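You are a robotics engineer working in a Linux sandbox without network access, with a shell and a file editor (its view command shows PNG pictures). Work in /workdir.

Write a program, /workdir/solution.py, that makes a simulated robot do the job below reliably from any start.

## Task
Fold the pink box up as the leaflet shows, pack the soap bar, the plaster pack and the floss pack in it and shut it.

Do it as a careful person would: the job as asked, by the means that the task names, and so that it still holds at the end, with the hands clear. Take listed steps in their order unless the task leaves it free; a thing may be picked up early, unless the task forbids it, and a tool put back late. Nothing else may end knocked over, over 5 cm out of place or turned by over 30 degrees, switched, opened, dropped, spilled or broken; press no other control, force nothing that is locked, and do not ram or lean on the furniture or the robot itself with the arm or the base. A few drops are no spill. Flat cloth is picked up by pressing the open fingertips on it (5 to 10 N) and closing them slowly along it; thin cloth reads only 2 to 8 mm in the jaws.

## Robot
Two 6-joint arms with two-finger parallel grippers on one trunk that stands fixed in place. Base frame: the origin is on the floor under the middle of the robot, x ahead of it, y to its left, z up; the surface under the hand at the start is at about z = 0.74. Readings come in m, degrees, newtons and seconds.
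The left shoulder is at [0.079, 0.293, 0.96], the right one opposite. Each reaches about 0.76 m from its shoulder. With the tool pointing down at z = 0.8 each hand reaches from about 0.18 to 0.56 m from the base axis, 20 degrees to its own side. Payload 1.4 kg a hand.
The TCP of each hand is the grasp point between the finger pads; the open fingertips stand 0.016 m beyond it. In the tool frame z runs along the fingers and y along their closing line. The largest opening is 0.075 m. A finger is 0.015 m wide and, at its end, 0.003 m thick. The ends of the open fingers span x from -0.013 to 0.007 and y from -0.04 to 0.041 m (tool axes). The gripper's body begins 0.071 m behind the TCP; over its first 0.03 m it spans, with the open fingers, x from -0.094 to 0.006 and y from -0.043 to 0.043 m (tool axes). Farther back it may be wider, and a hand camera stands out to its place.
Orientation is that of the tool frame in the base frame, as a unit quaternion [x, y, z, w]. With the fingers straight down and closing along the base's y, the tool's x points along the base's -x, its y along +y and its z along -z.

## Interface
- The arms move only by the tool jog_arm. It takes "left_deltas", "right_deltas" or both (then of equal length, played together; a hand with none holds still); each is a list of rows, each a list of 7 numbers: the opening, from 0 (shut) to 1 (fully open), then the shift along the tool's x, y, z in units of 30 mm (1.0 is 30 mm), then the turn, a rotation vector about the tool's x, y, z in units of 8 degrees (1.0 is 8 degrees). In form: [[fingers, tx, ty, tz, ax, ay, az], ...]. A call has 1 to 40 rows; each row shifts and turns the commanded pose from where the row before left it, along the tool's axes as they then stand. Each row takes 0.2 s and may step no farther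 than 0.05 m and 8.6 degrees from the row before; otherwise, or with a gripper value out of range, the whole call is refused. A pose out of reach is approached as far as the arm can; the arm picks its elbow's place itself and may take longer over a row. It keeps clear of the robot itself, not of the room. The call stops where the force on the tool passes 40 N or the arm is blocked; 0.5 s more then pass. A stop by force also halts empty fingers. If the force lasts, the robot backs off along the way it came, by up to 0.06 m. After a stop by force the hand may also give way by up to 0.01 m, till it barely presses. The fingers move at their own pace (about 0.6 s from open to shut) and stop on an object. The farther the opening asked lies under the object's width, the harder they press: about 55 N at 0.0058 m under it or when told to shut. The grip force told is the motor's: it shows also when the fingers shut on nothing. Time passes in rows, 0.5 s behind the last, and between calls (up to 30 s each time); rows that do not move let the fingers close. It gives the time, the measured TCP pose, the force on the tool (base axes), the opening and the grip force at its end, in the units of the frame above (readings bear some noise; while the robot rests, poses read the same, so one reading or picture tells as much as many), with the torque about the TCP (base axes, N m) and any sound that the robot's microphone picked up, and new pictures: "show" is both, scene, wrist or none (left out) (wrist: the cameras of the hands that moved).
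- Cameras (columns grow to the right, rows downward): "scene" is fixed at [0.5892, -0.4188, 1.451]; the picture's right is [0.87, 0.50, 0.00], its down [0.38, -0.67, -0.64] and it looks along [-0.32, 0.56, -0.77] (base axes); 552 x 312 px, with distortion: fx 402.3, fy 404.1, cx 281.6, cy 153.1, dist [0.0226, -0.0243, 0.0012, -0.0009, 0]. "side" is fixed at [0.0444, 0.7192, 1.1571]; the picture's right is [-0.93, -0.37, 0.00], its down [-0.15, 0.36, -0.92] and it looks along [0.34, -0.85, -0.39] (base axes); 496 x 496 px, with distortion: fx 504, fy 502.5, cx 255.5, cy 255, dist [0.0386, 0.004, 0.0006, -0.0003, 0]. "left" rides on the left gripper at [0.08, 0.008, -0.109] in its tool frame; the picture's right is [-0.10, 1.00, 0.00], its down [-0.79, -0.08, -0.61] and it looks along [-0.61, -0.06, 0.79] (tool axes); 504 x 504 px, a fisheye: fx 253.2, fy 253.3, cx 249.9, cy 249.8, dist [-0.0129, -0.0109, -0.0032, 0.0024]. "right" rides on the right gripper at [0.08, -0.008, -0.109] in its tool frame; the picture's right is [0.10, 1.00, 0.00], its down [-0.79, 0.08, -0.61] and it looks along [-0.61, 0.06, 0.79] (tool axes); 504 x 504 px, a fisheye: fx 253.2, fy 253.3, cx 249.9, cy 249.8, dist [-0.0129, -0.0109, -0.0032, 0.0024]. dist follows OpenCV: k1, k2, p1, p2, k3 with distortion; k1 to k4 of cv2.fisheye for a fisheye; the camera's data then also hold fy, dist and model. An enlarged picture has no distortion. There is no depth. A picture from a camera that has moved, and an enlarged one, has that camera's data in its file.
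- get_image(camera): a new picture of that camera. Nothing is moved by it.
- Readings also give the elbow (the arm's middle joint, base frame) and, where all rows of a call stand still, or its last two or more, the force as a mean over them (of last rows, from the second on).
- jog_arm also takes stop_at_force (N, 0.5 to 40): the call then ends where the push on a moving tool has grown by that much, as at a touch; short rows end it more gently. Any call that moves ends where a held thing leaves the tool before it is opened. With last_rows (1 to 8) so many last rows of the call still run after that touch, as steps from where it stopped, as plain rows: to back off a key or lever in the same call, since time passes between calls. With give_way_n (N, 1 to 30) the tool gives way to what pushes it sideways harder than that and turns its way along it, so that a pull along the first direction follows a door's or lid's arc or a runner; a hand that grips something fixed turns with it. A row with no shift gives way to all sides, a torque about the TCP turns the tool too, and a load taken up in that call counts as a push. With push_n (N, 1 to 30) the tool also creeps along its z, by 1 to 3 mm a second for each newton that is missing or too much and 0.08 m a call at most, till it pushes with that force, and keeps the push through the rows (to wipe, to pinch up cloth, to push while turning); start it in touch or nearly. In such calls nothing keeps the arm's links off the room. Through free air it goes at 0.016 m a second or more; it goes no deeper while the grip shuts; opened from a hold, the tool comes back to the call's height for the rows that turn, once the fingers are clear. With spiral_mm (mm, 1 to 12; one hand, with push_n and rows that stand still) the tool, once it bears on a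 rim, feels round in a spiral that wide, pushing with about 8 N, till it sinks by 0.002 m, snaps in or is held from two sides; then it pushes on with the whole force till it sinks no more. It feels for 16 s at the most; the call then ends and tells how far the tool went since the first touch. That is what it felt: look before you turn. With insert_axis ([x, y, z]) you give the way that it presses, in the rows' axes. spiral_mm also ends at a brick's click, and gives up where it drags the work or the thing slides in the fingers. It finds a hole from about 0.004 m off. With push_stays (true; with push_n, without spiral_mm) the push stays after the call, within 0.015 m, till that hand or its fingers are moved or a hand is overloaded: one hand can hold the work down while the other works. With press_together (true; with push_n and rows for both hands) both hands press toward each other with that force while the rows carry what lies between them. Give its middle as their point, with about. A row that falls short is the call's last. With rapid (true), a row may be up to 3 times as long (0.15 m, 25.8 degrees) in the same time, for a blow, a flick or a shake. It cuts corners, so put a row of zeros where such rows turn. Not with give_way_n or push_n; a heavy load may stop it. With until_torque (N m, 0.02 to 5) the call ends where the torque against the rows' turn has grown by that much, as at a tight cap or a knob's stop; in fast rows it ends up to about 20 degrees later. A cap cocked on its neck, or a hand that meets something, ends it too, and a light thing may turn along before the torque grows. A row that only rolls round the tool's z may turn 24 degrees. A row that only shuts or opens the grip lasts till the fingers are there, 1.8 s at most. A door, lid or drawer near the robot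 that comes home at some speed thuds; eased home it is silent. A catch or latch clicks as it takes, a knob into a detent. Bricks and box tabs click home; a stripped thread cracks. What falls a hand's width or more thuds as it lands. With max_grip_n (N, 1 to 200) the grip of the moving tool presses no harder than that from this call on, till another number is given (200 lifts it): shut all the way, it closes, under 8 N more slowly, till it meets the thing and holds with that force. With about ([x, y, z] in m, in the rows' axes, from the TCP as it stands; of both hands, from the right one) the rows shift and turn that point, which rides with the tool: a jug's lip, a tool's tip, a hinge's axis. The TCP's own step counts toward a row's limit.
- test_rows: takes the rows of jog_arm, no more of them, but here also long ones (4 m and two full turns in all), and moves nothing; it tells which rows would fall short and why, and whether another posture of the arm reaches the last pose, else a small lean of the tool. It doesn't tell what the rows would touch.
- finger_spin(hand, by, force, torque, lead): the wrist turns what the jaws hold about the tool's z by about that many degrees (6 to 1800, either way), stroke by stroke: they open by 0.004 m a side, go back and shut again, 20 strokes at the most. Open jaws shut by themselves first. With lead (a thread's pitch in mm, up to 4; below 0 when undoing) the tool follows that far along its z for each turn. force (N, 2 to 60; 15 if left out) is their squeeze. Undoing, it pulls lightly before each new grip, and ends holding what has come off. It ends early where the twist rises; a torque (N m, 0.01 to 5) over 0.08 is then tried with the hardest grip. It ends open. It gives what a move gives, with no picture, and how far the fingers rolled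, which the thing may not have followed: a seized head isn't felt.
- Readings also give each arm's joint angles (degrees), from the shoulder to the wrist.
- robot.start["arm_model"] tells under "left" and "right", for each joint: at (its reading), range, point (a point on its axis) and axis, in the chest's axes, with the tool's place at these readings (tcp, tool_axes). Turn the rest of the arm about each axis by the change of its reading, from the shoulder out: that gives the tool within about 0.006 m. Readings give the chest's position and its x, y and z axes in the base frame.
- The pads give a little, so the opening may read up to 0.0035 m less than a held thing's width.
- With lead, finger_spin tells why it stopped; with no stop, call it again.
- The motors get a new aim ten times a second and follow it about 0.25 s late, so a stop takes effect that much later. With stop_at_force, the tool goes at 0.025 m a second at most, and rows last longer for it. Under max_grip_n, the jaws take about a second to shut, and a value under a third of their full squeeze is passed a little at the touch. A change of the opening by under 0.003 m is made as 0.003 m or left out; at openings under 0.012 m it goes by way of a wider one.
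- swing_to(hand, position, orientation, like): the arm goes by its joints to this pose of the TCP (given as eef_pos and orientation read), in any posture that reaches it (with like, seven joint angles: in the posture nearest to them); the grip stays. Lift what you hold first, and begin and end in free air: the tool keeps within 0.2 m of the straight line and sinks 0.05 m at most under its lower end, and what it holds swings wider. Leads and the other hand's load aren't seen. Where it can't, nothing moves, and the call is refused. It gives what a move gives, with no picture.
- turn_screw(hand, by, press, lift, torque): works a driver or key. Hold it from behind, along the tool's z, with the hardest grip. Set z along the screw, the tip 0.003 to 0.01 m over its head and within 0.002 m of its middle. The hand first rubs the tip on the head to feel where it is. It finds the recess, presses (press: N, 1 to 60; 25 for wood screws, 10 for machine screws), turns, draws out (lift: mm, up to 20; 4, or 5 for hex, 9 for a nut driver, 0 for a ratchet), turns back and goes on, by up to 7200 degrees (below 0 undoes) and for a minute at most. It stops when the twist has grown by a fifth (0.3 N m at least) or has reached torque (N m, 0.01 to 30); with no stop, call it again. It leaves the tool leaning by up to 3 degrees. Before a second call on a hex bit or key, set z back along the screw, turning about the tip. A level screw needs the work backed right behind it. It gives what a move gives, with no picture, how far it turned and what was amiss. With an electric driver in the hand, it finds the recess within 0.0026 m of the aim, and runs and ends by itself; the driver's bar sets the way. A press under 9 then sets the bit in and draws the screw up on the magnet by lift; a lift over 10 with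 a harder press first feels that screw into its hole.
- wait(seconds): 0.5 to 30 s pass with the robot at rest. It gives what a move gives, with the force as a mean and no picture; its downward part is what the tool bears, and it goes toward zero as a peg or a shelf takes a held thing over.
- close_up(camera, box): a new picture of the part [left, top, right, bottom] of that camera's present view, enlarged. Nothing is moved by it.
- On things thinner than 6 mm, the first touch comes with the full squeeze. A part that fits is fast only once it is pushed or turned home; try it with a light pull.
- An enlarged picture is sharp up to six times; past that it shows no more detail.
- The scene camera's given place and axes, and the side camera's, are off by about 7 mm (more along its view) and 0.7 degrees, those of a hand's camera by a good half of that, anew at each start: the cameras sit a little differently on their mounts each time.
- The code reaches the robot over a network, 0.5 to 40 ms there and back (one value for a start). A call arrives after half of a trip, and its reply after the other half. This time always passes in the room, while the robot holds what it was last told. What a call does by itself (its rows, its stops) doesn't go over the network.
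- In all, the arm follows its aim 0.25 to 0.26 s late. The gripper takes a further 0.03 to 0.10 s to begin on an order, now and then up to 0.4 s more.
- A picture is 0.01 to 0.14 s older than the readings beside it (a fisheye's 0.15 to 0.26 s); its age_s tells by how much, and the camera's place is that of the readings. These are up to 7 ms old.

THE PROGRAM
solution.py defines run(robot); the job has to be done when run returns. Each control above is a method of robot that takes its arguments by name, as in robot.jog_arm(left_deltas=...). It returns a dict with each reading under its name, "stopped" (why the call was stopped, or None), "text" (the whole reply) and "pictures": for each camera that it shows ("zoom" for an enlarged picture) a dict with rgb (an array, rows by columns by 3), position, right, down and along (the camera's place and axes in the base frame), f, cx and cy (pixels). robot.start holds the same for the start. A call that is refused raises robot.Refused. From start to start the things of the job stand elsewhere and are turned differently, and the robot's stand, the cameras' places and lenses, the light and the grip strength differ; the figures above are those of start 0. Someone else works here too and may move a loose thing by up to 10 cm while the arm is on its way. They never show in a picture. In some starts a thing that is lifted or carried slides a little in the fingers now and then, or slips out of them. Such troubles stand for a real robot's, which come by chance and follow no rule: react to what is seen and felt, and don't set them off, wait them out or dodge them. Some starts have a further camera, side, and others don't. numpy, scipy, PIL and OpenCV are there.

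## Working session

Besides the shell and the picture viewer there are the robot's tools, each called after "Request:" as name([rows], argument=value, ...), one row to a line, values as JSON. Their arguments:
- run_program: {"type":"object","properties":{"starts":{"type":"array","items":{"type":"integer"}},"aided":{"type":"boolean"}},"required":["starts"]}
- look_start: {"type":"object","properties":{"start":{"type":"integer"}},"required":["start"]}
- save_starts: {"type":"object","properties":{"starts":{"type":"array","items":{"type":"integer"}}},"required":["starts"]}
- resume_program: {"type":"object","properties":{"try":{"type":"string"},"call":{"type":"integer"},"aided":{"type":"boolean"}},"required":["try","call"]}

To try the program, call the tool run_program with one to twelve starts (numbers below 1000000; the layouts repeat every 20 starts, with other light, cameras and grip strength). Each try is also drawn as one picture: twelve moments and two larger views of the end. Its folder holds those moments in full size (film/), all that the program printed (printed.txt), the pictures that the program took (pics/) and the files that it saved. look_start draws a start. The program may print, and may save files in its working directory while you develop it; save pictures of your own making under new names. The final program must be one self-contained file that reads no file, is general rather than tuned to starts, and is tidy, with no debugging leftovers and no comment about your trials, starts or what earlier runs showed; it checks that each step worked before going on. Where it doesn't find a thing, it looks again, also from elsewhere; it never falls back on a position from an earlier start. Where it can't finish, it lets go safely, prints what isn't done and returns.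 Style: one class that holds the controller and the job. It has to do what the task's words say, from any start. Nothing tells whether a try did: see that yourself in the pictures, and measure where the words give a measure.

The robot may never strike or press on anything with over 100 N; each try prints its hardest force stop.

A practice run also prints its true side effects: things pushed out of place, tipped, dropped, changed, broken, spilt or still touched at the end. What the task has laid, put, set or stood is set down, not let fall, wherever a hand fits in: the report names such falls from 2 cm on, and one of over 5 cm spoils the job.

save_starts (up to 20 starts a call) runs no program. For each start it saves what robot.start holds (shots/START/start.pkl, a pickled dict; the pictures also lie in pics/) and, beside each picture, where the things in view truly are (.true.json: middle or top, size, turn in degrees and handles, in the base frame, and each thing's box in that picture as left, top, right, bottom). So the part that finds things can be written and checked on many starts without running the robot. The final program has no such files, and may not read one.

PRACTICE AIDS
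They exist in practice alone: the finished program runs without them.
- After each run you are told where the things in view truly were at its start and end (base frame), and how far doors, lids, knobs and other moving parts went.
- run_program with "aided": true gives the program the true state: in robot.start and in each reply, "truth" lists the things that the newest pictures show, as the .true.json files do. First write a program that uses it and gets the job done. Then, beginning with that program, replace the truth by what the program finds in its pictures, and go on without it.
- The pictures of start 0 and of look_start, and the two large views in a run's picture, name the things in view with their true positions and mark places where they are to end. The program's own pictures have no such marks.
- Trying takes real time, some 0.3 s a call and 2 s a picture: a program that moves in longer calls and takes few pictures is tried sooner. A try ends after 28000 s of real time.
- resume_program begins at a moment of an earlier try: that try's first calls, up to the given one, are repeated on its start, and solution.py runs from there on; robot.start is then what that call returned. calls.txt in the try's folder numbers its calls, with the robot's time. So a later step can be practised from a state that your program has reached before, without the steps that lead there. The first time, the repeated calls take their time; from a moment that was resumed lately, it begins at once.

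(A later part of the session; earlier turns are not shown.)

```bash
cd /workdir && cat src/00_head.py src/10_arm.py
```

```text
"""Fold a roll-end postal box from its flat blank, pack three things in it and shut it.

Box frame: origin on the table under the middle of the base, y toward the lid, x toward the side that lies
farther from the robot. It is left-handed where the lid lies to the robot's right, so that the same moves
serve with the hands' parts swapped. Places in the box frame and openings are in mm, the room is in metres.
"""
import re
from collections import namedtuple
from contextlib import suppress
from itertools import product

import cv2
import numpy as np
from scipy.ndimage import map_coordinates
from scipy.spatial.transform import Rotation

MM = 0.001
HANDS = ("left", "right")
JOINTS = [0, 1, 3, 4, 5, 6]
OPENING = 75
CARD = 3 * MM
X, Y, UP = np.eye(3)
SIDE, END = {1: "far", -1: "near"}, {1: "back", -1: "front"}
COMPLIANCE = 1.1 / np.array([80, 80, 80, 10, 10, 10])


def mirrored(points):
    return [(-x, y) for x, y in reversed(points)]


def symmetric(half):
    return half + mirrored(half)


def blank_panels():
    """Name: (parent, point on the crease, crease direction, outline), in mm on the flat blank."""
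    side = [(86.5, -78.3), (135.4, -78.3), (135.4, 78.3), (86.5, 78.3)]
    front_ear = [(89.5, -137.7), (123.2, -137.7), (133.4, -118), (133.4, -78.3), (89.5, -78.3)]
    back_ear = [(89.5, 78.3), (133.4, 78.3), (133.4, 113.7), (123, 133.7), (89.5, 133.7)]
    wing = [(82.2, 136), (92.6, 139.5), (105.3, 151.3), (114.3, 164.6), (122.8, 181.6), (122.8, 260), (82.2, 277.3)]
    inner = [(29.5, -184.2), (32.5, -187.2), (62.5, -187.2), (65.5, -184.2), (80.7, -184.2), (83.5, -137.3)]
    return {
        "base": (None, (0, 0), (1, 0), symmetric([(86.5, -81.6), (86.5, 81.6)])),
        "far side": ("base", (86.5, 0), (0, -1), side),
        "near side": ("base", (-86.5, 0), (0, 1), mirrored(side)),
        "far front ear": ("far side", (0, -78.3), (-1, 0), front_ear),
        "near front ear": ("near side", (0, -78.3), (-1, 0), mirrored(front_ear)),
        "far back ear": ("far side", (0, 78.3), (1, 0), back_ear),
        "near back ear": ("near side", (0, 78.3), (1, 0), mirrored(back_ear)),
        "front wall": ("base", (0, -81.6), (-1, 0), symmetric([(88, -130.6), (88, -81.6)])),
        "wall top": ("front wall", (0, -130.6), (-1, 0), symmetric([(83.5, -137.3), (83.5, -130.6)])),
        "inner wall": ("wall top", (0, -137.3), (-1, 0), symmetric(inner)),
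        "back wall": ("base", (0, 81.6), (1, 0), symmetric([(86.5, 81.6), (86.5, 130.7)])),
        "lid": ("back wall", (0, 130.7), (1, 0), symmetric([(82.2, 130.7), (82.2, 283.6)])),
        "far wing": ("lid", (82.2, 0), (0, -1), wing),
        "near wing": ("lid", (-82.2, 0), (0, 1), mirrored(wing)),
        "flap": ("lid", (0, 283.6), (1, 0), symmetric([(76.7, 283.6), (65.2, 324)])),
    }


PANELS = blank_panels()
CREASES = list(PANELS)[1:]

# Length, width and height of the things to pack, and their places in the box (mm).
GOODS = {"soap bar": (78, 50, 20), "plaster pack": (70, 46, 19), "floss pack": (56, 48, 18)}
SLOTS = {"soap bar": (0, 41), "plaster pack": (-33, -26), "floss pack": (40, -25)}
TABLE = 0.74
TIP = np.array([2, 0, 15.5])
ROBOT_PLATE = np.array(list(product([0.15, 0.17], np.arange(-0.45, 0.45, 0.015), [0.8, 0.83, 0.853])))

# Where the box best stands for a stage of the work (m; y counts toward its lid), the rectangles that have to be free
# of things then, and the points that have to be over the table and at least so far (m) from the robot.
Stage = namedtuple("Stage", "x y footprint outposts")
TRAY, FLAT_FRONT = [(-90, -90), (92, 325)], [(-90, -188), (92, 0)]
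FLAT_SIDE, FLAT_WING = [(0, -138), (150, 134)], [(0, 136), (123, 277)]
NEAR_WALL, NEAR_EDGE = [((-95, -80), 0.2), ((-95, 80), 0.2)], [((-139, -55), 0.212), ((-139, 39), 0.212)]
STAGES = {
    "blank": Stage(0.39, -0.03, [TRAY, FLAT_FRONT, FLAT_WING, FLAT_SIDE], NEAR_WALL + NEAR_EDGE),
    "far side": Stage(0.365, -0.03, [TRAY, FLAT_FRONT, FLAT_WING, FLAT_SIDE], [((-75, -80), 0.22), ((-75, 80), 0.22)]),
    "near side": Stage(0.365, -0.03, [TRAY, FLAT_FRONT, FLAT_WING], NEAR_WALL + NEAR_EDGE),
    "front": Stage(0.365, -0.03, [TRAY, FLAT_FRONT, FLAT_WING], NEAR_WALL),
    "far wing": Stage(0.36, -0.09, [TRAY, FLAT_WING, [(0, 205), (145, 250)]], NEAR_WALL),
    "near wing": Stage(0.38, -0.09, [TRAY], NEAR_WALL + [((-127, 228), 0.25)]),
    "packing": Stage(0.36, -0.04, [TRAY, [(0, -90), (115, 250)]], NEAR_WALL + [((0, 0), 0.34), ((0, 300), 0.335)]),
}

# How a panel is creased from the table: the end whose hand pushes, the point of the edge (mm) with that hand's yaw, opening
# and lean, the degrees to which it is pushed, at which it comes to rest, and the least that will do, and the other hand's hold.
Crease = namedtuple("Crease", "end edge yaw width lean top rest least hold axes")
FOLDS = {
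    "far side": Crease(-1, (135.4, -55, 0), 90, 70, 28, 143, 78, 74, (15, 52), (-90, 33, 0)),
    "near side": Crease(-1, (-135.4, -55, 0), 90, 70, 28, 143, 78, 74, (-15, 52), (-90, 33, 0)),
    "far wing": Crease(1, (122.8, 228, 0), -90, 54, 30, 156, 93, 87, (0, 187), (0, 0, 40)),
    "near wing": Crease(1, (-122.8, 228, 0), -90, 54, 30, 156, 93, 87, (0, 187), (0, 0, 40)),
    "flap": Crease(1, (0, 324, 0), 0, 54, 8, 110, 62, 50, (0, 187), (0, 0, 40)),
}

# Fingertip paths that fold the front: y and z (mm), the hand's lean and roll, its opening, and its push along y and z (N).
HOOK = [(-165, 28, 0, 40, 0, 0.7, 0.7), (-156, 49, 0, 20, 0, 1.5, 0.5), (-137, 66, 0, -5, 0, 2.5, -0.5), (-119, 68, 0, -28, 0, 3.5, -2),
        (-103, 61, 0, -28, 0, 3.5, -2.5), (-97, 57, 0, -25, 0, 3, -3)]
RAISE = [(-150, 5, 0, 55, 75, 0, 0), (-128, 6, 0, 55, 75, 0.5, 1), (-119, 18, 0, 56, 75, 1.5, 2.5), (-111, 27, 0, 58, 75, 2, 2),
         (-101, 33, 0, 58, 75, 3, 1.5), (-90, 37, 0, 58, 75, 3.5, 0), (-81, 37, 0, 58, 75, 4, -1.5)]
PRESS = [(-83, 35, 0, 52, 56, 3.5, -2), (-83, 35, 0, 40, 50, 2.5, -3), (-83, 35, 0, 28, 45, 1.5, -5), (-83, 35, 0, 20, 42, 1, -6),
         (-83, 34, 0, 11, 40, 0.5, -7)]
SQUEEZE = [(-83, 27, -6, 0, 36, 1, -3), (-83, 26, -16, 1, 26, 1, -3), (-83, 24, -24, 1, 15, 0, -3)]

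# Places in the estimator's state: the box, its creases, then the errors of each arm and fixed camera.
BOX, HANDED = slice(0, 4), 4
FOLD = {name: 5 + i for i, name in enumerate(CREASES)}
SHAPE = 5 + len(CREASES)
ARM_PRIOR = {
    "zero": [0.015, 0.015, 0.015, 0.02, 0.02, 0.05],
    "gain": [0.01] * 6,
    "sag": [0.0, 0.0015, 0.0015, 0.008, 0.01, 0.0],
    "play": [0.002, 0.001, 0.001, 0.002, 0.002, 0.003],
    "local": [0.002, 0.002, 0.003, 0.004, 0.004, 0.004],
    "foot": [0.002] * 3 + [0.004] * 3,
    "mount": [0.003] * 3 + [0.005] * 3,
}
ARM_SIZE = 6 * len(ARM_PRIOR)
ARM = {hand: {kind: slice(SHAPE + i * ARM_SIZE + 6 * j, SHAPE + i * ARM_SIZE + 6 * j + 6)
              for j, kind in enumerate(ARM_PRIOR)} for i, hand in enumerate(HANDS)}
FIXED = {name: slice(SHAPE + 2 * ARM_SIZE + 6 * i, SHAPE + 2 * ARM_SIZE + 6 * i + 6)
         for i, name in enumerate(("scene", "side"))}
STATES = SHAPE + 2 * ARM_SIZE + 12


# A true tool pose, an opening, and the (force, point) pairs that the hand is to press with there.
Aim = namedtuple("Aim", "pose width pushes")

# A picture and the true pose of its camera.
View = namedtuple("View", "picture camera")


class Failed(Exception):
    """A step of the job could not be done."""


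def unit(v):
    return np.asarray(v, float) / np.linalg.norm(v)


def skew(v):
    return np.array([[0, -v[2], v[1]], [v[2], 0, -v[0]], [-v[1], v[0], 0]])


def exp_turn(vector):
    """Rotation matrix of a rotation vector in radians."""
    return cv2.Rodrigues(np.asarray(vector, float))[0]


def log_turn(matrix):
    return Rotation.from_matrix(matrix).as_rotvec()


def turn(axis, degrees):
    return exp_turn(unit(axis) * np.radians(degrees))


def frame(position, rotation):
    pose = np.eye(4)
    pose[:3, :3], pose[:3, 3] = rotation, position
    return pose


def nudge(six):
    return frame(six[:3], exp_turn(six[3:]))


def carry(pose, points):
    return np.asarray(points, float) @ pose[:3, :3].T + pose[:3, 3]


def between(a, b, share):
    rotation = a[:3, :3] @ exp_turn(share * log_turn(a[:3, :3].T @ b[:3, :3]))
    return frame(a[:3, 3] + share * (b[:3, 3] - a[:3, 3]), rotation)


def gap(a, b):
    """Distance and angle between two poses."""
    return np.linalg.norm(a[:3, 3] - b[:3, 3]), np.degrees(np.linalg.norm(log_turn(a[:3, :3].T @ b[:3, :3])))


def stance(yaw=0, lean=0, roll=0):
    """Tool axes. At yaw 0 the jaws close along y, lean points the fingers toward x and roll toward y."""
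    return turn(UP, yaw) @ turn(X, roll) @ turn(Y, -lean) @ np.diag([-1.0, 1.0, -1.0])


def drawn_back(aim, back, up=0):
    """The aim, drawn back along the fingers and lifted (mm), without its pushes."""
    return Aim(frame(up * MM * UP, np.eye(3)) @ aim.pose @ frame(-back * MM * UP, np.eye(3)), aim.width, ())


def outside(points, low, high):
    """How far the nearest of the points lies outside a block; below 0 if one lies in it."""
    return np.maximum(np.subtract(low, points), np.subtract(points, high)).max(-1).min()


def wrapped(angle, period=2 * np.pi):
    return (angle + period / 2) % period - period / 2


def polar(degrees):
    return np.cos(np.radians(degrees)), np.sin(np.radians(degrees))


def given_camera(picture):
    axes = np.array([picture["right"], picture["down"], picture["along"]]).T
    return frame(picture["position"], Rotation.from_matrix(axes).as_matrix())


def project(picture, camera, points):
    """Pixels of points, for the lens of this picture standing at this pose."""
    x, y, z = np.moveaxis((points - camera[:3, 3]) @ camera[:3, :3], -1, 0)
    k = picture.get("dist")
    if picture.get("model") == "fisheye":
        radius = np.hypot(x, y) + 1e-12
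        angle = np.arctan2(radius, z)
        scale = angle * np.polyval([k[3], k[2], k[1], k[0], 1], np.minimum(angle, 1.2) ** 2) / radius
        x, y = x * scale, y * scale
    else:
        x, y = x / np.maximum(z, MM), y / np.maximum(z, MM)
        if k is not None:
            r2 = np.minimum(x * x + y * y, 1.0)
            scale = np.polyval([k[4], k[1], k[0], 1], r2)
            x, y = (x * scale + 2 * k[2] * x * y + k[3] * (r2 + 2 * x * x),
                    y * scale + 2 * k[3] * x * y + k[2] * (r2 + 2 * y * y))
    return np.stack([picture["cx"] + picture["f"] * x, picture["cy"] + picture.get("fy", picture["f"]) * y], -1)


def sample(image, pixels):
    return map_coordinates(image, [pixels[..., 1], pixels[..., 0]], order=1, cval=np.nan)


def box_frame(shape):
    return frame(shape[:3], exp_turn(UP * shape[3]) @ np.diag([np.sign(shape[HANDED]), 1, 1]))


def panel_poses(shape):
    """Pose of each panel (mapping flat-blank points to the room) and each crease's point and axis."""
    poses = {"base": box_frame(shape) @ frame(UP * CARD / 2, np.eye(3))}
    axes = {}
    for name in CREASES:
        parent, point, direction, _ = PANELS[name]
        point, direction = np.array([*point, 0]) * MM, np.array([*direction, 0.0])
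        rotation = exp_turn(direction * shape[FOLD[name]])
        poses[name] = poses[parent] @ frame(point - rotation @ point, rotation)
        axes[name] = carry(poses[parent], point), poses[parent][:3, :3] @ direction * np.sign(shape[HANDED])
    return poses, axes


def crease_of(name):
    """A point on a panel's crease and the way out from it to the panel's edge, on the flat blank."""
    _, point, direction, _ = PANELS[name]
    return np.array([*point, 0.0]), np.cross(UP, [*direction, 0.0])


def outline(name):
    return np.array(PANELS[name][3], float) * MM


def on_panel(name, points, margin=0.0):
    """Whether flat-blank points lie on the panel's convex hull, widened by the margin."""
    corners = cv2.convexHull(outline(name).astype(np.float32))[:, 0].astype(float)
    along = np.roll(corners, -1, 0) - corners
    outward = np.c_[along[:, 1], -along[:, 0]] / np.linalg.norm(along, axis=1)[:, None]
    return (points[..., :2] @ outward.T - (corners * outward).sum(1) < margin).all(-1)


def rim_samples(name, step=5 * MM):
    """Points along a panel's outline, their outward normals, and the panel (or "") creased on there."""
    corners = outline(name)
    relatives = [other for other in PANELS if PANELS[other][0] == name or other == PANELS[name][0]]
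    points, normals = [], []
    for a, b in zip(corners, np.roll(corners, -1, 0)):
        length = np.linalg.norm(b - a)
        if length > 10 * MM:
            count = max(1, round((length - 5 * MM) / step))
            along = (b - a) / length
            for distance in 2.5 * MM + (np.arange(count) + 0.5) / count * (length - 5 * MM):
                points.append([*(a + along * distance), 0])
                normals.append([along[1], -along[0], 0])
    points, normals = np.array(points), np.array(normals)
    joined = np.full(len(points), "", object)
    for other in relatives:
        joined[on_panel(other, points + 0.5 * MM * normals)] = other
    return points, normals, joined


def overhead(view, middle, cells, step):
    """The view as seen from straight above, on a square grid of a level plane; rows go along x. Black where unseen."""
    offsets = np.arange(-cells, cells + 1) * step
    points = np.stack(np.meshgrid(offsets, offsets, [0.0], indexing="ij"), -1)[:, :, 0] + middle
    pixels = project(view.picture, view.camera, points).astype(np.float32)
    return cv2.remap(view.picture["rgb"], pixels[..., 0], pixels[..., 1], cv2.INTER_LINEAR).astype(np.float32)


def shadow(view, faces, middle, cells, step):
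    """The cells of such a grid that the faces (polygons in the room) hide from the view."""
    eye, hidden = view.camera[:3, 3], np.zeros((2 * cells + 1,) * 2, np.uint8)
    for face in faces:
        reach = 1 / np.maximum((eye[2] - face[:, 2:]) / (eye[2] - middle[2]), 0.25)
        corners = (eye + (face - eye) * reach - middle)[:, 1::-1] / step + cells
        cv2.fillPoly(hidden, [np.round(corners * 16).astype(np.int32)], 1, shift=4)
    return hidden


def balanced(rgb):
    """Colours as shares of those of the pale table nearby."""
    light = rgb.mean(-1)
    pale = (np.ptp(rgb, axis=-1) < 0.2 * light) & (light > 0.55 * np.percentile(light, 90))
    if pale.sum() < 50:
        return rgb / 180
    typical = np.median(rgb[pale], axis=0)
    pale &= np.ptp(rgb / typical, axis=-1) < 0.07 * light / typical.mean()
    small = cv2.resize(np.dstack([rgb, np.ones_like(light)]) * pale[..., None], (24, 24), interpolation=cv2.INTER_AREA)
    near = cv2.resize(cv2.GaussianBlur(small, (0, 0), 1.2), light.shape[::-1]) + 0.01 * np.r_[typical, 1]
    return (rgb * near[..., 3:] / near[..., :3]).astype(np.float32)


def disc(radius):
    return cv2.getStructuringElement(cv2.MORPH_ELLIPSE, (2 * round(radius) + 1,) * 2)


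def likeness(name, rgb, step):
    """Two layers of an overhead picture: how much it looks like the named thing, and like what that stands on."""
    red, green, blue = np.moveaxis(balanced(rgb), -1, 0)
    total = red + green + blue + 0.1
< truncated lines 329-446 >
...odel["point"][j]), unit(model["axis"][j])
            points.append(carry(pose, point))
            axes.append(pose[:3, :3] @ axis)
            rotation = exp_turn(axis * (angle - np.radians(model["at"][j])))
            pose = pose @ frame(point - rotation @ point, rotation)
        return pose @ frame(model["tcp"], np.array(model["tool_axes"]).T), np.array(points), np.array(axes)

    def inverse(self, hand, pose, seed):
        """Joint angles near the seed that give the pose; None where there are none."""
        joints = np.array(seed)
        for _ in range(25):
            now, points, axes = self.forward(hand, joints)
            miss = np.r_[pose[:3, 3] - now[:3, 3], log_turn(pose[:3, :3] @ now[:3, :3].T)]
            if np.abs(miss).max() < 2e-4:
                return joints
            jacobian = np.vstack([np.cross(axes, now[:3, 3] - points).T, axes.T])
            step = np.linalg.solve(jacobian.T @ jacobian + 1e-5 * np.eye(6), jacobian.T @ miss)
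            joints = joints + step * min(1.0, 0.5 / np.abs(step).max())
        return None

    def joint_room(self, hand, joints):
        """Degrees left to the nearest joint limit; the stretched elbow counts as one."""
        if joints is None:
            return -90.0
        low, high = np.array(self.model[hand]["range"], float)[JOINTS].T
        low[2] = max(low[2], 20.0)
        return min((np.degrees(joints) - low).min(), (high - np.degrees(joints)).min())

    def error_factors(self, hand, joints):
        """What each kind of joint error is multiplied by in this posture."""
        tool, points, axes = self.forward(hand, joints)
        masses = [(1.4, points[1:3].mean(0)), (1.0, points[2:4].mean(0)), (0.45, points[4]), (0.4, points[5]),
                  (0.7, carry(tool, [-0.04, 0, -0.1]))]
        torque = np.array([sum(mass * 9.81 * np.cross(UP, centre - points[j]) @ axes[j]
                               for mass, centre in masses[max(j - 1, 0):]) for j in range(6)])
        middle = np.radians([35, 35, 90, 35, 90, 0])
        return {"zero": np.ones(6), "gain": joints - middle, "sag": torque - [0, 10, 5, 0, 0, 0],
                "play": self.slack[hand], "local": np.ones(6)}

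    def true_tool(self, hand, joints, about=None):
        """Where the tool truly is at these joint readings.

        With about (a point in the tool frame) also the derivative of its shift and turn by the state.
        """
        places, factors = ARM[hand], self.error_factors(hand, joints)
        tool, points, axes = self.forward(hand, joints + sum(self.state[places[k]] * f for k, f in factors.items()))
        foot = frame(points[0], np.eye(3))
        tool = foot @ nudge(self.state[places["foot"]]) @ np.linalg.inv(foot) @ tool
        if about is None:
            return tool
        point = carry(tool, about)
        by_joint = np.vstack([np.cross(axes, point - points).T, axes.T])
        derivative = np.zeros((6, STATES))
        for kind, factor in factors.items():
            derivative[:, places[kind]] = by_joint * factor
        derivative[:, places["foot"]] = np.block([[np.eye(3), -skew(point - points[0])], [np.zeros((3, 3)), np.eye(3)]])
        return tool, derivative

    def tool(self, hand):
        return self.true_tool(hand, self.joints[hand])

    def as_read(self, hand, pose, seed):
        """The reading, and its joint angles, at which the tool truly stands at this pose."""
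        aim, joints = pose, seed
        for _ in range(2):
            joints = self.inverse(hand, aim, joints)
            if joints is None:
                return aim, None
            aim = pose @ np.linalg.inv(self.true_tool(hand, joints)) @ self.forward(hand, joints)[0]
        return aim, self.inverse(hand, aim, joints)

    def travelled(self, hand, joints):
        """Note a change of posture: the gears' play goes to one side, and local errors are forgotten."""
        change = joints - self.joints[hand]
        self.joints[hand] = joints
        self.slack[hand] = np.clip(self.slack[hand] - change / 0.005, -1, 1)
        place, keep = ARM[hand]["local"], np.exp(-np.linalg.norm(change) / 1.0)
        self.state[place] *= keep
        self.covariance[place] *= keep
        self.covariance[:, place] *= keep
        self.covariance[place, place] += np.diag((1 - keep ** 2) * np.square(ARM_PRIOR["local"]))

    def reach(self, hand, pose):
        """Joint angles for a true pose, whatever the arm's present posture; None where there are none."""
        foot = self.forward(hand, self.joints[hand])[1][0]
        bearing = np.arctan2(pose[1, 3] - foot[1], pose[0, 3] - foot[0])
        twist = wrapped(bearing - np.arctan2(-pose[1, 0], -pose[0, 0]))
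        side = 1 if hand == "right" else -1
        joints = self.as_read(hand, pose, [side * bearing, 0.6, 1.6, 0.6, 1.6, side * twist])[1]
        return joints if self.joint_room(hand, joints) > 2 else None

    def leaning(self, hand, pose):
        """The pose, leaned away from the arm's foot by as little as brings it within reach."""
        across = np.cross(pose[:3, 3] - self.forward(hand, self.joints[hand])[1][0], UP)
        for lean in (0, 5, 10, 15, 20, 25, 30, 40, 50, -10, -20):
            leaned = frame(pose[:3, 3], turn(across, lean) @ pose[:3, :3])
            if self.reach(hand, leaned) is not None:
                return leaned
        raise Failed(f"the {hand} arm cannot reach {np.round(pose[:3, 3], 3).tolist()}")

    def adapted(self, hand, aim):
        """The aim, leaned if the arm cannot get there from its present posture."""
        joints = self.as_read(hand, aim.pose, self.joints[hand])[1]
        return aim if self.joint_room(hand, joints) > 1 else aim._replace(pose=self.leaning(hand, aim.pose))

    # ---------------------------------------------------------------- motion

    def take_reading(self, reply):
        self.reading = reply
        self.clicks += reply.get("heard", "").count("click")
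        for hand in HANDS:
            joints = self.inverse(hand, self.read_pose(hand), self.read_joints(hand))
            self.travelled(hand, self.read_joints(hand) if joints is None else joints)

    def wait(self, seconds):
        self.take_reading(self.robot.wait(seconds=seconds))

    def jog(self, steps, **options):
        """Command each hand's list of (pose as read, opening), one a row. Returns whether all rows ran."""
        for first in range(0, len(next(iter(steps.values()))), 40):
            rows, poses = {hand: [] for hand in steps}, {hand: [self.command[hand]] for hand in steps}
            for hand in steps:
                for pose, width in steps[hand][first:first + 40]:
                    step = np.linalg.inv(poses[hand][-1]) @ pose
                    shift, twist = step[:3, 3], log_turn(step[:3, :3])
                    rows[hand].append([float(v) for v in (width / OPENING, *(shift / 0.03), *(np.degrees(twist) / 8))])
                    poses[hand].append(poses[hand][-1] @ nudge(np.r_[shift, twist]))
            reply = self.robot.jog_arm(**{hand + "_deltas": rows[hand] for hand in steps}, **options)
            self.take_reading(reply)
            short = re.search(r"out of reach.*?row (\d+)", reply["text"])
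            for hand in steps:
                done = int(short[1]) - 1 if short else len(rows[hand])
                self.command[hand], self.opening[hand] = poses[hand][done], rows[hand][min(done, len(rows[hand]) - 1)][0] * OPENING
            if reply["stopped"]:
                self.command = {hand: self.read_pose(hand) for hand in HANDS}
            if reply["stopped"] or short:
                self.adrift |= set(HANDS if reply["stopped"] else steps)
                return False
        return True

    def swing(self, hand, pose):
        """Go by the joints to a true pose in free air; this also makes the commanded pose known again after a stop."""
        pose, joints = self.as_read(hand, pose, self.reach(hand, pose))
        self.take_reading(self.robot.swing_to(hand=hand, position=pose[:3, 3].tolist(), like=np.insert(np.degrees(joints), 2, 0).tolist(),
                                              orientation=Rotation.from_matrix(pose[:3, :3]).as_quat().tolist()))
        self.command[hand] = pose
        self.adrift.discard(hand)

    def pressing(self, hand, joints, pushes):
        """The pose to command so that the soft joints, held at these angles, give these pushes."""
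        _, points, axes = self.forward(hand, joints)
        torque = sum(np.cross(axes, point - points) @ force for force, point in pushes)
        return self.forward(hand, joints + torque * COMPLIANCE)[0]

    def command_for(self, hand, aim):
        """The command under which the soft joints come to rest at the aim, pressing as it asks."""
        pose, joints = self.as_read(hand, aim.pose, self.joints[hand])
        if self.joint_room(hand, joints) < 0.5:
            raise Failed(f"the {hand} arm cannot reach {np.round(aim.pose[:3, 3], 3).tolist()}")
        self.travelled(hand, joints)
        return self.pressing(hand, joints, aim.pushes) if aim.pushes else pose

    def move_both(self, plans, pace=30, **options):
        """Take the hands through their aims together, along straight lines, by at most pace (mm) a row."""
        steps = {hand: [(self.command[hand], self.opening[hand])] for hand in plans}
        for aims in zip(*plans.values()):
            legs = {hand: (*steps[hand][-1], self.command_for(hand, aim), aim.width) for hand, aim in zip(plans, aims)}
            gaps = np.array([gap(start, end) for start, _, end, _ in legs.values()])
            count = max(1, int(np.ceil((gaps / [pace * MM, 8]).max())))
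            for hand, (start, first, end, last) in legs.items():
                steps[hand] += [(between(start, end, share), last if min(first, last) == 0 else first + share * (last - first))
                                for share in np.arange(1, count + 1) / count]
        return self.jog({hand: rows[1:] for hand, rows in steps.items()}, **options)

    def move(self, hand, aims, pace=30, **options):
        return self.move_both({hand: aims}, pace, **options)

    def insist(self, hand, aim):
        """Go to the aim, although card that gives way between the fingers stops the arm."""
        for _ in range(8):
            if self.move(hand, [aim], 5):
                return True
            if "held thing" not in self.reading["text"]:
                break
        return False

    def settle(self, hand, aim, within=0.7 * MM):
        """Work against the joints' friction until the tool rests at the aim."""
        for _ in range(3):
            miss = aim.pose[:3, 3] - self.tool(hand)[:3, 3]
            if np.linalg.norm(miss) < within:
                return
            shifted = frame(np.clip(miss, -6 * MM, 6 * MM), np.eye(3)) @ self.command[hand]
            self.jog({hand: [(shifted, self.opening[hand])]})

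    def follow(self, hand, aims, pace=6):
        """Go through the aims one by one, making up at each for what the load held the tool back at the last."""
        offset = np.zeros(3)
        for aim in aims:
            self.move(hand, [aim._replace(pose=frame(offset, np.eye(3)) @ aim.pose)], pace)
            offset = np.clip(offset + 0.7 * (aim.pose[:3, 3] - self.tool(hand)[:3, 3]), -15 * MM, 15 * MM)

    def jaws(self, hand, width, force=200):
        """Open or shut the fingers, squeezing with no more than the force. Returns the opening reached."""
        self.jog({hand: [(self.command[hand], min(width, OPENING))]}, max_grip_n=force)
        return self.width(hand)

    def width(self, hand):
        return self.reading[hand + "_width"] / MM

    def raised(self, hand, pose, height):
        rise = max(0.0, self.state[2] + height * MM - pose[2, 3])
        return self.leaning(hand, frame(UP * rise, np.eye(3)) @ pose)

    def travel(self, hand, aim, height=120):
        """Go up to the height, across by the joints, and down to the aim."""
        start, end = self.raised(hand, self.tool(hand), height), self.raised(hand, aim.pose, height)
        if hand in self.adrift:
            self.move(hand, [Aim(start, self.opening[hand], ())], 45)
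            self.swing(hand, start)
        first, last = self.reach(hand, start), self.reach(hand, end)
        count = max(1, int(np.ceil(np.abs(last - first).max() / 0.25)))
        across = [self.true_tool(hand, first + (last - first) * k / count) for k in range(1, count + 1)]
        aims = [Aim(start, self.opening[hand], ())] + [Aim(pose, aim.width, ()) for pose in across] + [aim]
        if not self.move(hand, aims, 45):
            raise Failed(f"the {hand} arm was stopped on its way")

    def ease(self, hand, rise=0, back=0):
        """Stop pressing where the hand now is, then lift it and draw its fingers back along their length (mm)."""
        here = drawn_back(Aim(self.tool(hand), self.opening[hand], ()), 0, 0.15 * np.clip(self.reading[hand + "_force"][2], 0, 25))
        aims = [here] + [drawn_back(here, back, rise)] * bool(rise or back)
        self.move(hand, [self.adapted(hand, aim) for aim in aims], 20)

    def park(self, hand, height=120):
        side = 1 if hand == "left" else -1
        pose = frame([0.29, side * 0.36, self.state[2] + 0.24], stance(-side * 45, 5))
        if hand in self.adrift or gap(self.tool(hand), pose)[0] > 0.03:
            self.travel(hand, Aim(pose, self.opening[hand], ()), height)

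    def aim(self, point, axes, width=0, finger=0, force=None, other_force=None):
        """Aim that puts a fingertip (1 or -1; 0 for their middle) at a point of the box frame.

        That fingertip presses with the force, and the opposite one with the other force.
        """
        box, point = box_frame(self.state), np.array(point, float)
        tip = TIP + finger * width / 2 * Y
        pose = box @ frame((point - axes @ tip) * MM, axes) @ np.diag([1, np.sign(self.state[HANDED]), 1, 1])
        places = (force, point), (other_force, point - axes[:, 1] * finger * width)
        return Aim(pose, width, [(box[:3, :3] @ push, carry(box, at * MM)) for push, at in places if push is not None])

    def hand_at(self, end):
        """The hand on the side of the box's lid (1) or of its front (-1)."""
        return "left" if end * np.cos(self.state[3]) > 0 else "right"

    def within_reach(self, hand, aims):
        return all(self.reach(hand, aim.pose) is not None for aim in aims)

    def clear_of_robot(self, hand, aim):
        """Whether the command for an aim that presses, which lies beyond the aim, keeps off the robot's plate."""
        joints = self.reach(hand, aim.pose)
        return joints is not None and self.leeway(aim._replace(pose=self.pressing(hand, joints, aim.pushes)), ROBOT_PLATE) > 3

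    def fingertip(self, hand, finger=0):
        """Where a fingertip is in the box frame."""
        tip = (TIP + np.sign(self.state[HANDED]) * finger * self.width(hand) / 2 * Y) * MM
        return carry(np.linalg.inv(box_frame(self.state)) @ self.tool(hand), tip) / MM
```

```bash
cd /workdir && sed -n 325,405p src/00_head.py; sed -n 1,45p src/10_arm.py
```

```text
def likeness(name, rgb, step):
    """Two layers of an overhead picture: how much it looks like the named thing, and like what that stands on."""
    red, green, blue = np.moveaxis(balanced(rgb), -1, 0)
    total = red + green + blue + 0.1
    pink = ((red - green) / total > 0.055) & ((red - green) / total < 0.3) & (blue > 0.9 * green) & (total > 0.4)
    like, ground = pink, total > 1.5
    if name in GOODS:
        like = {"soap bar": (green - blue) / total > 0.14,
                "plaster pack": (red - np.maximum(green, blue)) / total > 0.22,
                "floss pack": (blue > red) & (blue > 1.08) | ((blue - red) / total > 0.03) & (blue > 0.7)}[name]
        like = cv2.morphologyEx((like & (total > 0.3)).astype(np.uint8), cv2.MORPH_CLOSE, disc(5 * MM / step))
        for blob in cv2.findContours(like, cv2.RETR_EXTERNAL, cv2.CHAIN_APPROX_SIMPLE)[0]:
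            if max(cv2.minAreaRect(blob)[1]) * step < 0.11:
                cv2.fillConvexPoly(like, cv2.convexHull(blob), 1)
        ground = pink | ground & (np.abs(red - blue) / total < 0.12)
    return np.dstack([np.where(like, 1, -1.0 * (total > 1.5)), np.where(like, -1, ground)]).astype(np.float32)


def match(name, views, faces_at, middle, yaws, span, radius, step):
    """How well a thing's shadow fits its colour, for each yaw and each shift from the middle by up to span.

    Each view that shows the thing wholly adds about 1 there.
    """
    cells = round(radius / step)
    scores = np.zeros((len(yaws),) + (2 * round(span / step) + 1,) * 2, np.float32)
    for view in views:
        layers = likeness(name, overhead(view, middle, cells + round(span / step), step), step)
        for score, yaw in zip(scores, yaws):
            inside = shadow(view, faces_at(yaw), middle, cells, step)
            ring = cv2.dilate(inside, disc(9 * MM / step)) - inside
            pattern = np.dstack([part / max(part.sum(), 1) / 2 for part in (inside, ring)])
            score += cv2.matchTemplate(layers, pattern.astype(np.float32), cv2.TM_CCORR)
    return scores


def best_match(scores, middle, yaws, step):
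    """The best place (x, y, yaw) of a match, and its score."""
    turned, row, column = np.unravel_index(scores.argmax(), scores.shape)
    return np.r_[middle[:2] + (np.array([row, column]) - scores.shape[1] // 2) * step, yaws[turned]], float(scores.max())


def block_faces(name, place, table):
    """The faces that show a thing's colour: of the white floss pack only the top does."""
    length, width, height = np.multiply(GOODS[name], MM)
    ring = np.array([(1, 1, 0), (-1, 1, 0), (-1, -1, 0), (1, -1, 0)]) * (length / 2, width / 2, 0)
    low = carry(frame([*place[:2], table], exp_turn(UP * place[2])), ring)
    high = low + height * UP
    sides = [np.array([low[i - 1], low[i], high[i], high[i - 1]]) for i in range(4)]
    return [high] + sides * (name != "floss pack")


def box_faces(shape):
    return [carry(pose, np.c_[outline(name), np.zeros(len(outline(name)))]) for name, pose in panel_poses(shape)[0].items()]


def misfit(view, shape):
    """Shares of the box's picture in which card shows beside a box of this shape, and in which the table shows through it."""
    red, green, blue = np.moveaxis(cv2.GaussianBlur(view.picture["rgb"].astype(np.float32), (0, 0), 1), -1, 0)
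    pinkness = (red - green) / (red + green + 20)
    pink = (pinkness > 0.07) & (pinkness < 0.35) & (blue > 0.85 * green)
    pale = (pinkness < 0.04) & (green > 0.6 * np.percentile(green, 90))
    inside = np.zeros(pink.shape, np.uint8)
    for name, pose in panel_poses(shape)[0].items():
        cv2.fillPoly(inside, [np.round(project(view.picture, view.camera, carry(pose, RIMS[name][0]))).astype(np.int32)], 1)
    blobs = cv2.connectedComponents(cv2.morphologyEx(pink.astype(np.uint8), cv2.MORPH_OPEN, disc(2)))[1]
    card = np.isin(blobs, blobs[inside > 0]) & (blobs > 0)
    slack = disc(3 * MM * view.picture["f"] / np.linalg.norm(view.camera[:3, 3] - shape[:3]) + 1)
    return np.array([(card & (cv2.dilate(inside, slack) == 0)).sum(), (pale & (cv2.erode(inside, slack) > 0)).sum()]) / max(inside.sum(), 1)


def panel_grid(name):
    corners = outline(name)
    spans = [np.linspace(low, high, 2 + round((high - low) / 0.012)) for low, high in zip(corners.min(0), corners.max(0))]
    grid = np.array(list(product(*spans, [0.0])))
    return grid[on_panel(name, grid, 0.1 * MM)]


RIMS = {name: rim_samples(name) for name in PANELS}
GRIDS = {name: np.vstack([panel_grid(name), RIMS[name][0]]) for name in PANELS}


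class BoxPacker:
    """Controller for the two arms, estimator of the box and of the arms' errors, and the job itself."""

    def __init__(self, robot):
        self.robot = robot
        self.reading = robot.start
        self.model = robot.start["arm_model"]
        self.chest = frame(robot.start["chest position"], np.array(robot.start["chest axes"]).T)
        self.command = {hand: self.read_pose(hand) for hand in HANDS}
        self.opening = {hand: OPENING for hand in HANDS}
        self.joints = {hand: self.read_joints(hand) for hand in HANDS}
        self.slack = {hand: np.zeros(6) for hand in HANDS}
        self.mount = {hand: np.linalg.inv(self.read_pose(hand)) @ given_camera(robot.start["pictures"][hand])
                      for hand in HANDS}
        self.adrift, self.clicks = set(), 0
        self.goods, self.packed, self.carried = {}, {}, None
        self.table_edge, self.row_end = None, None
        self.state = np.zeros(STATES)
        spread = np.zeros(STATES)
        spread[BOX] = 0.01, 0.01, 0.003, 0.03
        for hand in HANDS:
            for kind, values in ARM_PRIOR.items():
                spread[ARM[hand][kind]] = values
        for place in FIXED.values():
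            spread[place] = [0.006] * 3 + [0.01] * 3
        self.covariance = np.diag(spread ** 2)

    # ---------------------------------------------------------------- kinematics

    def read_pose(self, hand):
        return frame(self.reading[hand + "_eef_pos"], Rotation.from_quat(self.reading[hand + "_orientation"]).as_matrix())

    def read_joints(self, hand):
        return np.radians(self.reading[hand + "_joint angles"])[JOINTS]

    def forward(self, hand, joints):
        """Tool pose, and a point on and the direction of each joint's axis."""
        model = self.model[hand]
        pose, points, axes = self.chest, [], []
        for angle, j in zip(joints, JOINTS):
            point, axis = np.array(model["point"][j]), unit(model["axis"][j])
            points.append(carry(pose, point))
            axes.append(pose[:3, :3] @ axis)
            rotation = exp_turn(axis * (angle - np.radians(model["at"][j])))
            pose = pose @ frame(point - rotation @ point, rotation)
```

```bash
cd /workdir && cat src/30_fold.py
```

```text
    # ---------------------------------------------------------------- folding

    def calibrate(self):
        """Show the blank to each hand's camera from the postures in which the hand will work."""
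        views = [((20, 30, 105), 40, 15), ((0, 60, 55), 90, 25), ((-50, -20, 55), 90, 20), ((60, 0, 55), 80, 30), ((0, 40, 65), 0, 10)]
        for end in (1, -1):
            self.park(self.hand_at(end))
        for end in (1, -1):
            hand = self.hand_at(end)
            for number, ((x, y, z), yaw, lean) in enumerate(views):
                aims = [self.aim((x + out, end * y, z), stance(-end * yaw, lean), OPENING) for out in range(0, 100, 10)]
                aim = next((aim for aim in aims if self.leeway(aim, ROBOT_PLATE) > 14), aims[-1])
                self.travel(hand, aim._replace(pose=self.leaning(hand, aim.pose)), 60)
                picture = self.view(hand).picture
                if number < 3:
                    self.find_fingertips(hand, picture)
                self.look(hand, self.placed(hand, picture))
            self.park(hand)

    def press_on(self, hand, x, y, axes, force=21):
        """Hold the card down on the table with the shut fingers."""
        point = np.array([x, y, 3])
        for share in (1, 0.75):
            self.travel(hand, self.aim(point - 55 * axes[:, 2], axes))
            self.look(hand)
            self.move(hand, [self.aim(point - 12 * axes[:, 2], axes)], 20)
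            if self.move(hand, [self.aim(point, axes), self.aim(point, axes, force=-share * force * UP)], 10):
                return
        raise Failed(f"the {hand} hand cannot hold the card down")

    def pinch_lean(self, hand, name, edge, yaw, width, least=0):
        """The least lean with which the hand can pinch up this edge; None if there is none."""
        outward = crease_of(name)[1]
        outer, inside = round(outward @ turn(UP, yaw) @ Y), edge + (4 - width) * outward + 3 * UP
        for lean in range(least, 40, 5):
            aims = [self.aim(inside + (8, 0, up), stance(yaw, lean, outer * roll), width, -outer) for roll, up in ((-3, 18), (-3, -10), (32, 0))]
            if self.within_reach(hand, aims):
                return lean
        return None

    def pinch_lift(self, hand, name, edge, yaw, width, least_lean):
        """Pinch a lying panel's edge against a fingertip pressed on the card, and roll the hand to lift it."""
        outward = crease_of(name)[1]
        outer, beyond = round(outward @ turn(UP, yaw) @ Y), edge + 4 * outward
        inside, lean = beyond - width * outward + 3 * UP, self.pinch_lean(hand, name, edge, yaw, width, least_lean)
        if lean is None:
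            raise Failed(f"the {name} is out of reach")
        level = stance(yaw, lean, -outer * 2.8)
        self.travel(hand, self.aim(beyond + 14 * UP, level, width, outer))
        self.look(hand)
        poised = self.aim(beyond + 7 * UP, level, width, outer)
        self.move(hand, [poised])
        self.settle(hand, poised)
        for down in [slant * X - UP for slant in (0, 0.15, 0.3, 0.4)]:
            landed = self.aim(inside, level, width, -outer, 20 * down, -6 * UP)
            if self.clear_of_robot(hand, landed):
                break
        if self.move(hand, [self.aim(beyond, level, width, outer, -3 * UP), landed], 6):
            width = self.jaws(hand, 2, 17)
            inside = np.r_[self.fingertip(hand, -outer)[:2], 3]
            for roll, seconds in ((11, 2.5), (21, 2), (29, 1)):
                rolled = self.aim(inside, stance(yaw, lean, outer * roll), width, -outer, 24 * down, 4 * UP)
                if hand not in self.adrift and self.width(hand) > 25 and self.move(hand, [rolled._replace(width=2)], 10):
                    self.wait(seconds)
        self.let_go(hand, self.width(hand) + 14, 0, 40)

    def folded(self, name, point):
        """Where a point of the flat blank now is in the box frame."""
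        return carry(np.linalg.inv(box_frame(self.state)) @ panel_poses(self.state)[0][name], np.multiply(point, MM)) / MM

    def start_fold(self, hand, names, edge, yaw, width, least_lean=0):
        """Pinch up the lying panels, of which the last bears the edge, until the edge stays off the table."""
        outer = round(crease_of(names[-1])[1] @ turn(UP, yaw) @ Y)
        for _ in range(6):
            if self.folded(names[-1], edge)[2] <= 13.5:
                self.pinch_lift(hand, names[-1], edge, yaw, width, least_lean)
                for name in names:
                    self.expect(name, self.angle(name) + 8 / len(names), 10 / len(names))
                self.unsettle(3, 1)
                self.travel(hand, self.aim(edge + 55 * UP, stance(yaw, 22), OPENING, outer), 50)
                self.look(hand)
        if self.folded(names[-1], edge)[2] <= 13.5:
            raise Failed(f"the {names[-1]} does not come off the table")

    def overfold(self, hand, name):
        """Push a started panel over past upright with the pad of the outer finger, so that its crease sets."""
        fold = FOLDS[name]
        edge = np.array(fold.edge)
        point, outward = crease_of(name)
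        length = (edge - point) @ outward
        hinge = edge - length * outward
        outer = round(outward @ turn(UP, fold.yaw) @ Y)
        axes = stance(fold.yaw, self.pinch_lean(hand, name, *fold[1:5]) or fold.lean)

        def place(angle):
            c, s = polar(angle)
            if angle <= 90:
                return hinge + (1.5 + length * c) * outward + max(length * s - 9, 3) * UP
            return hinge + ((length - 9) * c + 1.5 * s) * outward + (1.5 + (length - 9) * s - 1.5 * c) * UP

        def pad(angle, clear=0.0, push=0.0):
            c, s = polar(angle)
            preload = np.clip((70 - angle) / 30, 0, 1)
            force = push * (c * UP - s * outward - preload * (c * outward + s * UP))
            return self.aim(place(angle) + clear * outward, axes, length + 14, outer, force)

        self.travel(hand, pad(self.angle(name), 9))
        self.look(hand)
        self.move(hand, [pad(angle, 0, 4) for angle in np.linspace(self.angle(name), 70, 4)], 6)
        push = 4.0
        for angle in np.r_[np.arange(80, fold.top, 10), fold.top, fold.top]:
            self.move(hand, [pad(angle, 0, push)], 8)
            c, s = polar(angle)
            lag = (place(angle) - self.fingertip(hand, outer)) @ (c * UP - s * outward)
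            push = np.clip(push + 0.12 * lag, 2, 12)
        self.wait(4)
        self.move(hand, [pad(angle) for angle in np.linspace(fold.top, fold.rest, 4)] + [pad(fold.rest, 16)], 8)
        self.expect(name, fold.rest, 6)

    def crease(self, name):
        """Fold a side, a wing or the flap up from the table, while the other hand holds the card down."""
        fold = FOLDS[name]
        pusher, holder = self.hand_at(fold.end), self.hand_at(-fold.end)
        for allowance in (20, 8):
            if self.angle(name) < fold.least:
                self.park(holder)
                self.start_fold(pusher, [name], np.array(fold.edge), fold.yaw, fold.width)
                self.press_on(holder, *fold.hold, stance(*fold.axes))
                self.overfold(pusher, name)
                self.ease(holder, 0, 50)
                self.inspect(pusher, name, fold.rest)
                self.park(holder)
            if self.angle(name) < fold.least - allowance:
                raise Failed(f"the {name} does not stay up")

    def on_side(self, side, along, height):
        """The point of a side wall's plane at this height."""
        c, s = polar(self.angle(SIDE[side] + " side"))
        return np.array([side * (86.5 + (height - 1.5) * c / s), along, height])

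    def grip_wall(self, hand, point, axes, force=25, width=36):
        """Take a standing wall between the fingers."""
        self.travel(hand, self.aim(point - 40 * axes[:, 2], axes, width))
        self.look(hand)
        self.move(hand, [self.aim(point, axes, width)], 15)
        self.settle(hand, self.aim(point, axes, width), 1.5 * MM)
        if np.linalg.norm(self.fingertip(hand) - point) > 12 or self.jaws(hand, 0, force) < 0.8:
            raise Failed("the wall is not between the fingers")

    def side_grip(self, side, end, along, lean, height):
        """The point and the tool axes with which the hand at that end grips a side."""
        return self.on_side(side, end * along, height), stance(-end * 90, lean, -end * side * (88 - self.angle(SIDE[side] + " side")))

    def hold_upright(self, hand, side, along, axes, force=15):
        """Grip a side so that it stands square, and press the box onto the table by it."""
        point = np.array([side * 86.5, along, 23])
        self.grip_wall(hand, point, axes, 40, 52)
        self.move(hand, [self.aim(point, axes, force=-force * UP)], 8)

    def let_go(self, hand, width=36, back=45, rise=0):
        """Stop pressing, open the fingers and draw them back along their length."""
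        self.ease(hand)
        self.jaws(hand, width)
        self.ease(hand, rise, back)

    def sliding(self, place, aim):
        """The aim, carried along with the box on its way to a place (x, y, yaw)."""
        start = box_frame(self.state)
        change = place - self.state[[0, 1, 3]]
        change[2] = wrapped(change[2])
        path = []
        for share in np.linspace(0, 1, 7):
            x, y, yaw = self.state[[0, 1, 3]] + share * change
            motion = box_frame([x, y, self.state[2], yaw, self.state[HANDED]]) @ np.linalg.inv(start)
            path.append(Aim(motion @ aim.pose, aim.width, [(force, carry(motion, point)) for force, point in aim.pushes]))
        return path

    def shift_box(self, side, place):
        """Slide the box to a place by a side that stands."""
        def room(choice):
            hand, (point, axes) = self.hand_at(choice[1]), self.side_grip(side, choice[1], 10, choice[0], 29)
            path = self.sliding(place, self.aim(point - 45 * axes[:, 2], axes))[::3]
            return min(20, *(self.joint_room(hand, self.reach(hand, aim.pose)) for aim in path))

        lean, end = max(product((10, 20, 30), (-1, 1)), key=room)
        hand, (point, axes) = self.hand_at(end), self.side_grip(side, end, 10, lean, 29)
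        self.park(self.hand_at(-end))
        self.grip_wall(hand, point, axes)
        self.move(hand, self.sliding(place, self.aim(point + 2 * UP, axes)), 12)
        self.state[[0, 1, 3]] = place
        self.move(hand, [self.aim(point, axes)])
        self.unsettle(4, 2)
        self.let_go(hand)
        self.look(hand)
        return hand

    def drag_blank(self, place):
        """Slide the flat blank to a place with two fingertips on its base."""
        hand, point, axes = self.hands_for(self.state)[0], np.array([0, 0, 3]), stance(0, 24)
        pull = 4 * box_frame(self.state)[:3, :3].T @ unit([*(place[:2] - self.state[:2]), 0])
        self.travel(hand, self.aim(point + 15 * UP, axes, 70))
        self.move(hand, [self.aim(point, axes, 70, force=-12 * UP)], 6)
        self.move(hand, self.sliding(place, self.aim(point, axes, 70, force=pull - 12 * UP)), 10)
        self.state[[0, 1, 3]] = *carry(self.tool(hand), TIP * MM)[:2], place[2]
        self.unsettle(6, 5)
        self.ease(hand, 90)
        self.look(hand)
        return hand

    def fold_sides(self):
        """Begin with the side that is within reach; the box is then slid by it to where the other is."""
        def first_side():
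            return max((1, -1), key=lambda side: (self.angle(SIDE[side] + " side") > 10, side * (0.36 - self.state[0])))

        name = SIDE[first_side()] + " side"
        fold = FOLDS[name]
        if self.angle(name) < 10 and not self.pinch_lean(self.hand_at(-1), name, fold.edge + 15 * X, fold.yaw, fold.width, fold.lean):
            self.make_room("blank", 0)
        first = first_side()
        self.crease(SIDE[first] + " side")
        self.make_room(SIDE[-first] + " side", first)
        self.crease(SIDE[-first] + " side")

    def fold_ear(self, side, end):
        """Sweep an ear inward past square with the shut fingers, while the other hand holds its wall."""
        name = f"{SIDE[side]} {END[end]} ear"
        sweeper, holder = self.hand_at(end), self.hand_at(-end)
        hinge, axes = self.on_side(side, end * 78.3, 27), stance(-end * 90, 37)

        def tip(angle, clear, push=0.0):
            c, s = polar(angle)
            along, ahead = np.array([-side * s, end * c, 0]), np.array([-side * c, -end * s, 0])
            return self.aim(hinge + 38 * along - clear * ahead, axes, force=push * ahead)

        self.travel(sweeper, tip(self.angle(name), 22), 80)
        self.grip_wall(holder, *self.side_grip(side, -end, 45, 34, 28))
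        self.move(sweeper, [tip(angle, 6, 1.5) for angle in np.r_[np.arange(self.angle(name), 145, 20), 152]], 8)
        self.wait(3)
        if gap(self.tool(sweeper), tip(152, 6).pose)[0] > 15 * MM:
            raise Failed(f"the {name} does not give way")
        self.move(sweeper, [tip(135, 8), tip(110, 12)], 10)
        self.ease(sweeper, 55)
        self.let_go(holder)
        self.inspect(sweeper, name, 92)

    def fold_ears(self):
        self.make_room("front", 1)
        for side, end in product((1, -1), (1, -1)):
            name = f"{SIDE[side]} {END[end]} ear"
            if self.angle(name) < 70:
                self.fold_ear(side, end)
            if self.angle(name) < 70:
                raise Failed(f"the {name} does not stay in")

    def at_front(self, finger, x, row):
        y, z, lean, roll, width, ahead, up = row
        return self.aim((x, y, z), stance(0, lean, roll), width, finger, ahead * Y + up * UP)

    def trace(self, hand, finger, x, path):
        """Lead a fingertip through a table of places in a plane across the front wall."""
        rows = [[np.interp(place, range(len(path)), column) for column in np.transpose(path)] for place in np.arange(0, len(path) - 0.9, 0.5)]
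        self.follow(hand, [self.at_front(finger, x, row) for row in rows])

    def hook_inner_wall(self, hand, x=-18):
        """Get under the inner wall's edge and push it over, leaning on the edge so that the front wall stays low."""
        edge = self.folded("inner wall", (x, -184.2, 0))[1]
        scoop = stance(0, 0, 40)
        start = self.aim((x, edge - 10, 5), scoop)
        self.travel(hand, start, 70)
        self.settle(hand, start)
        self.move(hand, [self.aim((x, edge - 8, 2), scoop, force=-UP), self.aim((x, edge + 11, 3), scoop, force=Y)], 6)
        self.trace(hand, 1, x, HOOK)
        self.wait(2)
        self.move(hand, [self.aim((x, y, z), stance(0, 0, -15)) for y, z in ((-125, 66), (-155, 70), (-165, 100))], 10)

    def roll_front(self, hand, x=-58):
        """Keep the front wall up with one finger, and press the inner wall over the ears with the other."""
        y, z, _, roll = RAISE[0][:4]
        self.move(hand, [self.aim((x, y - 20, z + up), stance(0, 0, roll), OPENING, -1) for up in (70, 5)])
        self.trace(hand, -1, x, RAISE)
        self.move(hand, [self.at_front(-1, x, row) for row in PRESS], 6)
        for ahead, down in ((0, 16), (-2, 19), (1, 22), (-4, 24), (2, 25), (-5, 26), (2, 26), (-5, 26)):
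            height = self.fingertip(hand, 1)[2]
            if height < 29 or not self.move(hand, [self.at_front(-1, x, (-83, height - 4, 0, 6, 39, ahead, -down))], 6):
                break
        if self.fingertip(hand, 1)[2] > 42:
            raise Failed("the inner wall does not go down over the ears")
        self.trace(hand, -1, x, SQUEEZE)

    def lock_front(self, hand, x=-60):
        """Squeeze the rolled wall square and bear on its ridge with the palm until both tabs click home."""
        def bear(force, width):
            pose = self.aim((x, -83, 23), stance(0, -27), width, -1).pose
            aim = Aim(pose, width, [(-force * UP, carry(pose, [-0.09, 0, -0.065]))])
            return self.insist(hand, aim)

        self.clicks = 0
        for width in (9.3, 9.1, 9.5, 8.7, 9.2, 9.8, 8.3, 9.3):
            self.jaws(hand, 15)
            if not bear(10, 15) or self.fingertip(hand)[2] > 42:
                break
            self.jaws(hand, width)
            for force in (24, 29):
                if self.clicks < 2 and bear(force, width) and self.reading[hand + "_grip_force"] < 30:
                    self.wait(2)
            bear(10, width)
            if self.clicks >= 2:
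                break
        self.jaws(hand, 18)
        self.let_go(hand, 40, 60)
        if self.clicks < 2:
            raise Failed("the inner wall's tabs do not click into the base")
        for name, degrees in (("front wall", 89.5), ("wall top", 81), ("inner wall", 98.5), ("far side", 88.8), ("near side", 88.8),
                              ("far front ear", 89.6), ("near front ear", 89.6)):
            self.expect(name, degrees, 0.7)
        self.unsettle(4, 3)
        self.look(hand)

    def fold_front(self):
        roller, holder = self.hand_at(-1), self.hand_at(1)
        self.make_room("front", 1)
        self.start_fold(roller, ["wall top", "inner wall"], np.array([15, -184.2, 0]), 0, 69, 12)
        self.hold_upright(holder, -1, 41, stance(-90, 34, -4.5), 20)
        self.hook_inner_wall(roller)
        self.roll_front(roller)
        self.let_go(holder)
        self.lock_front(roller)
```

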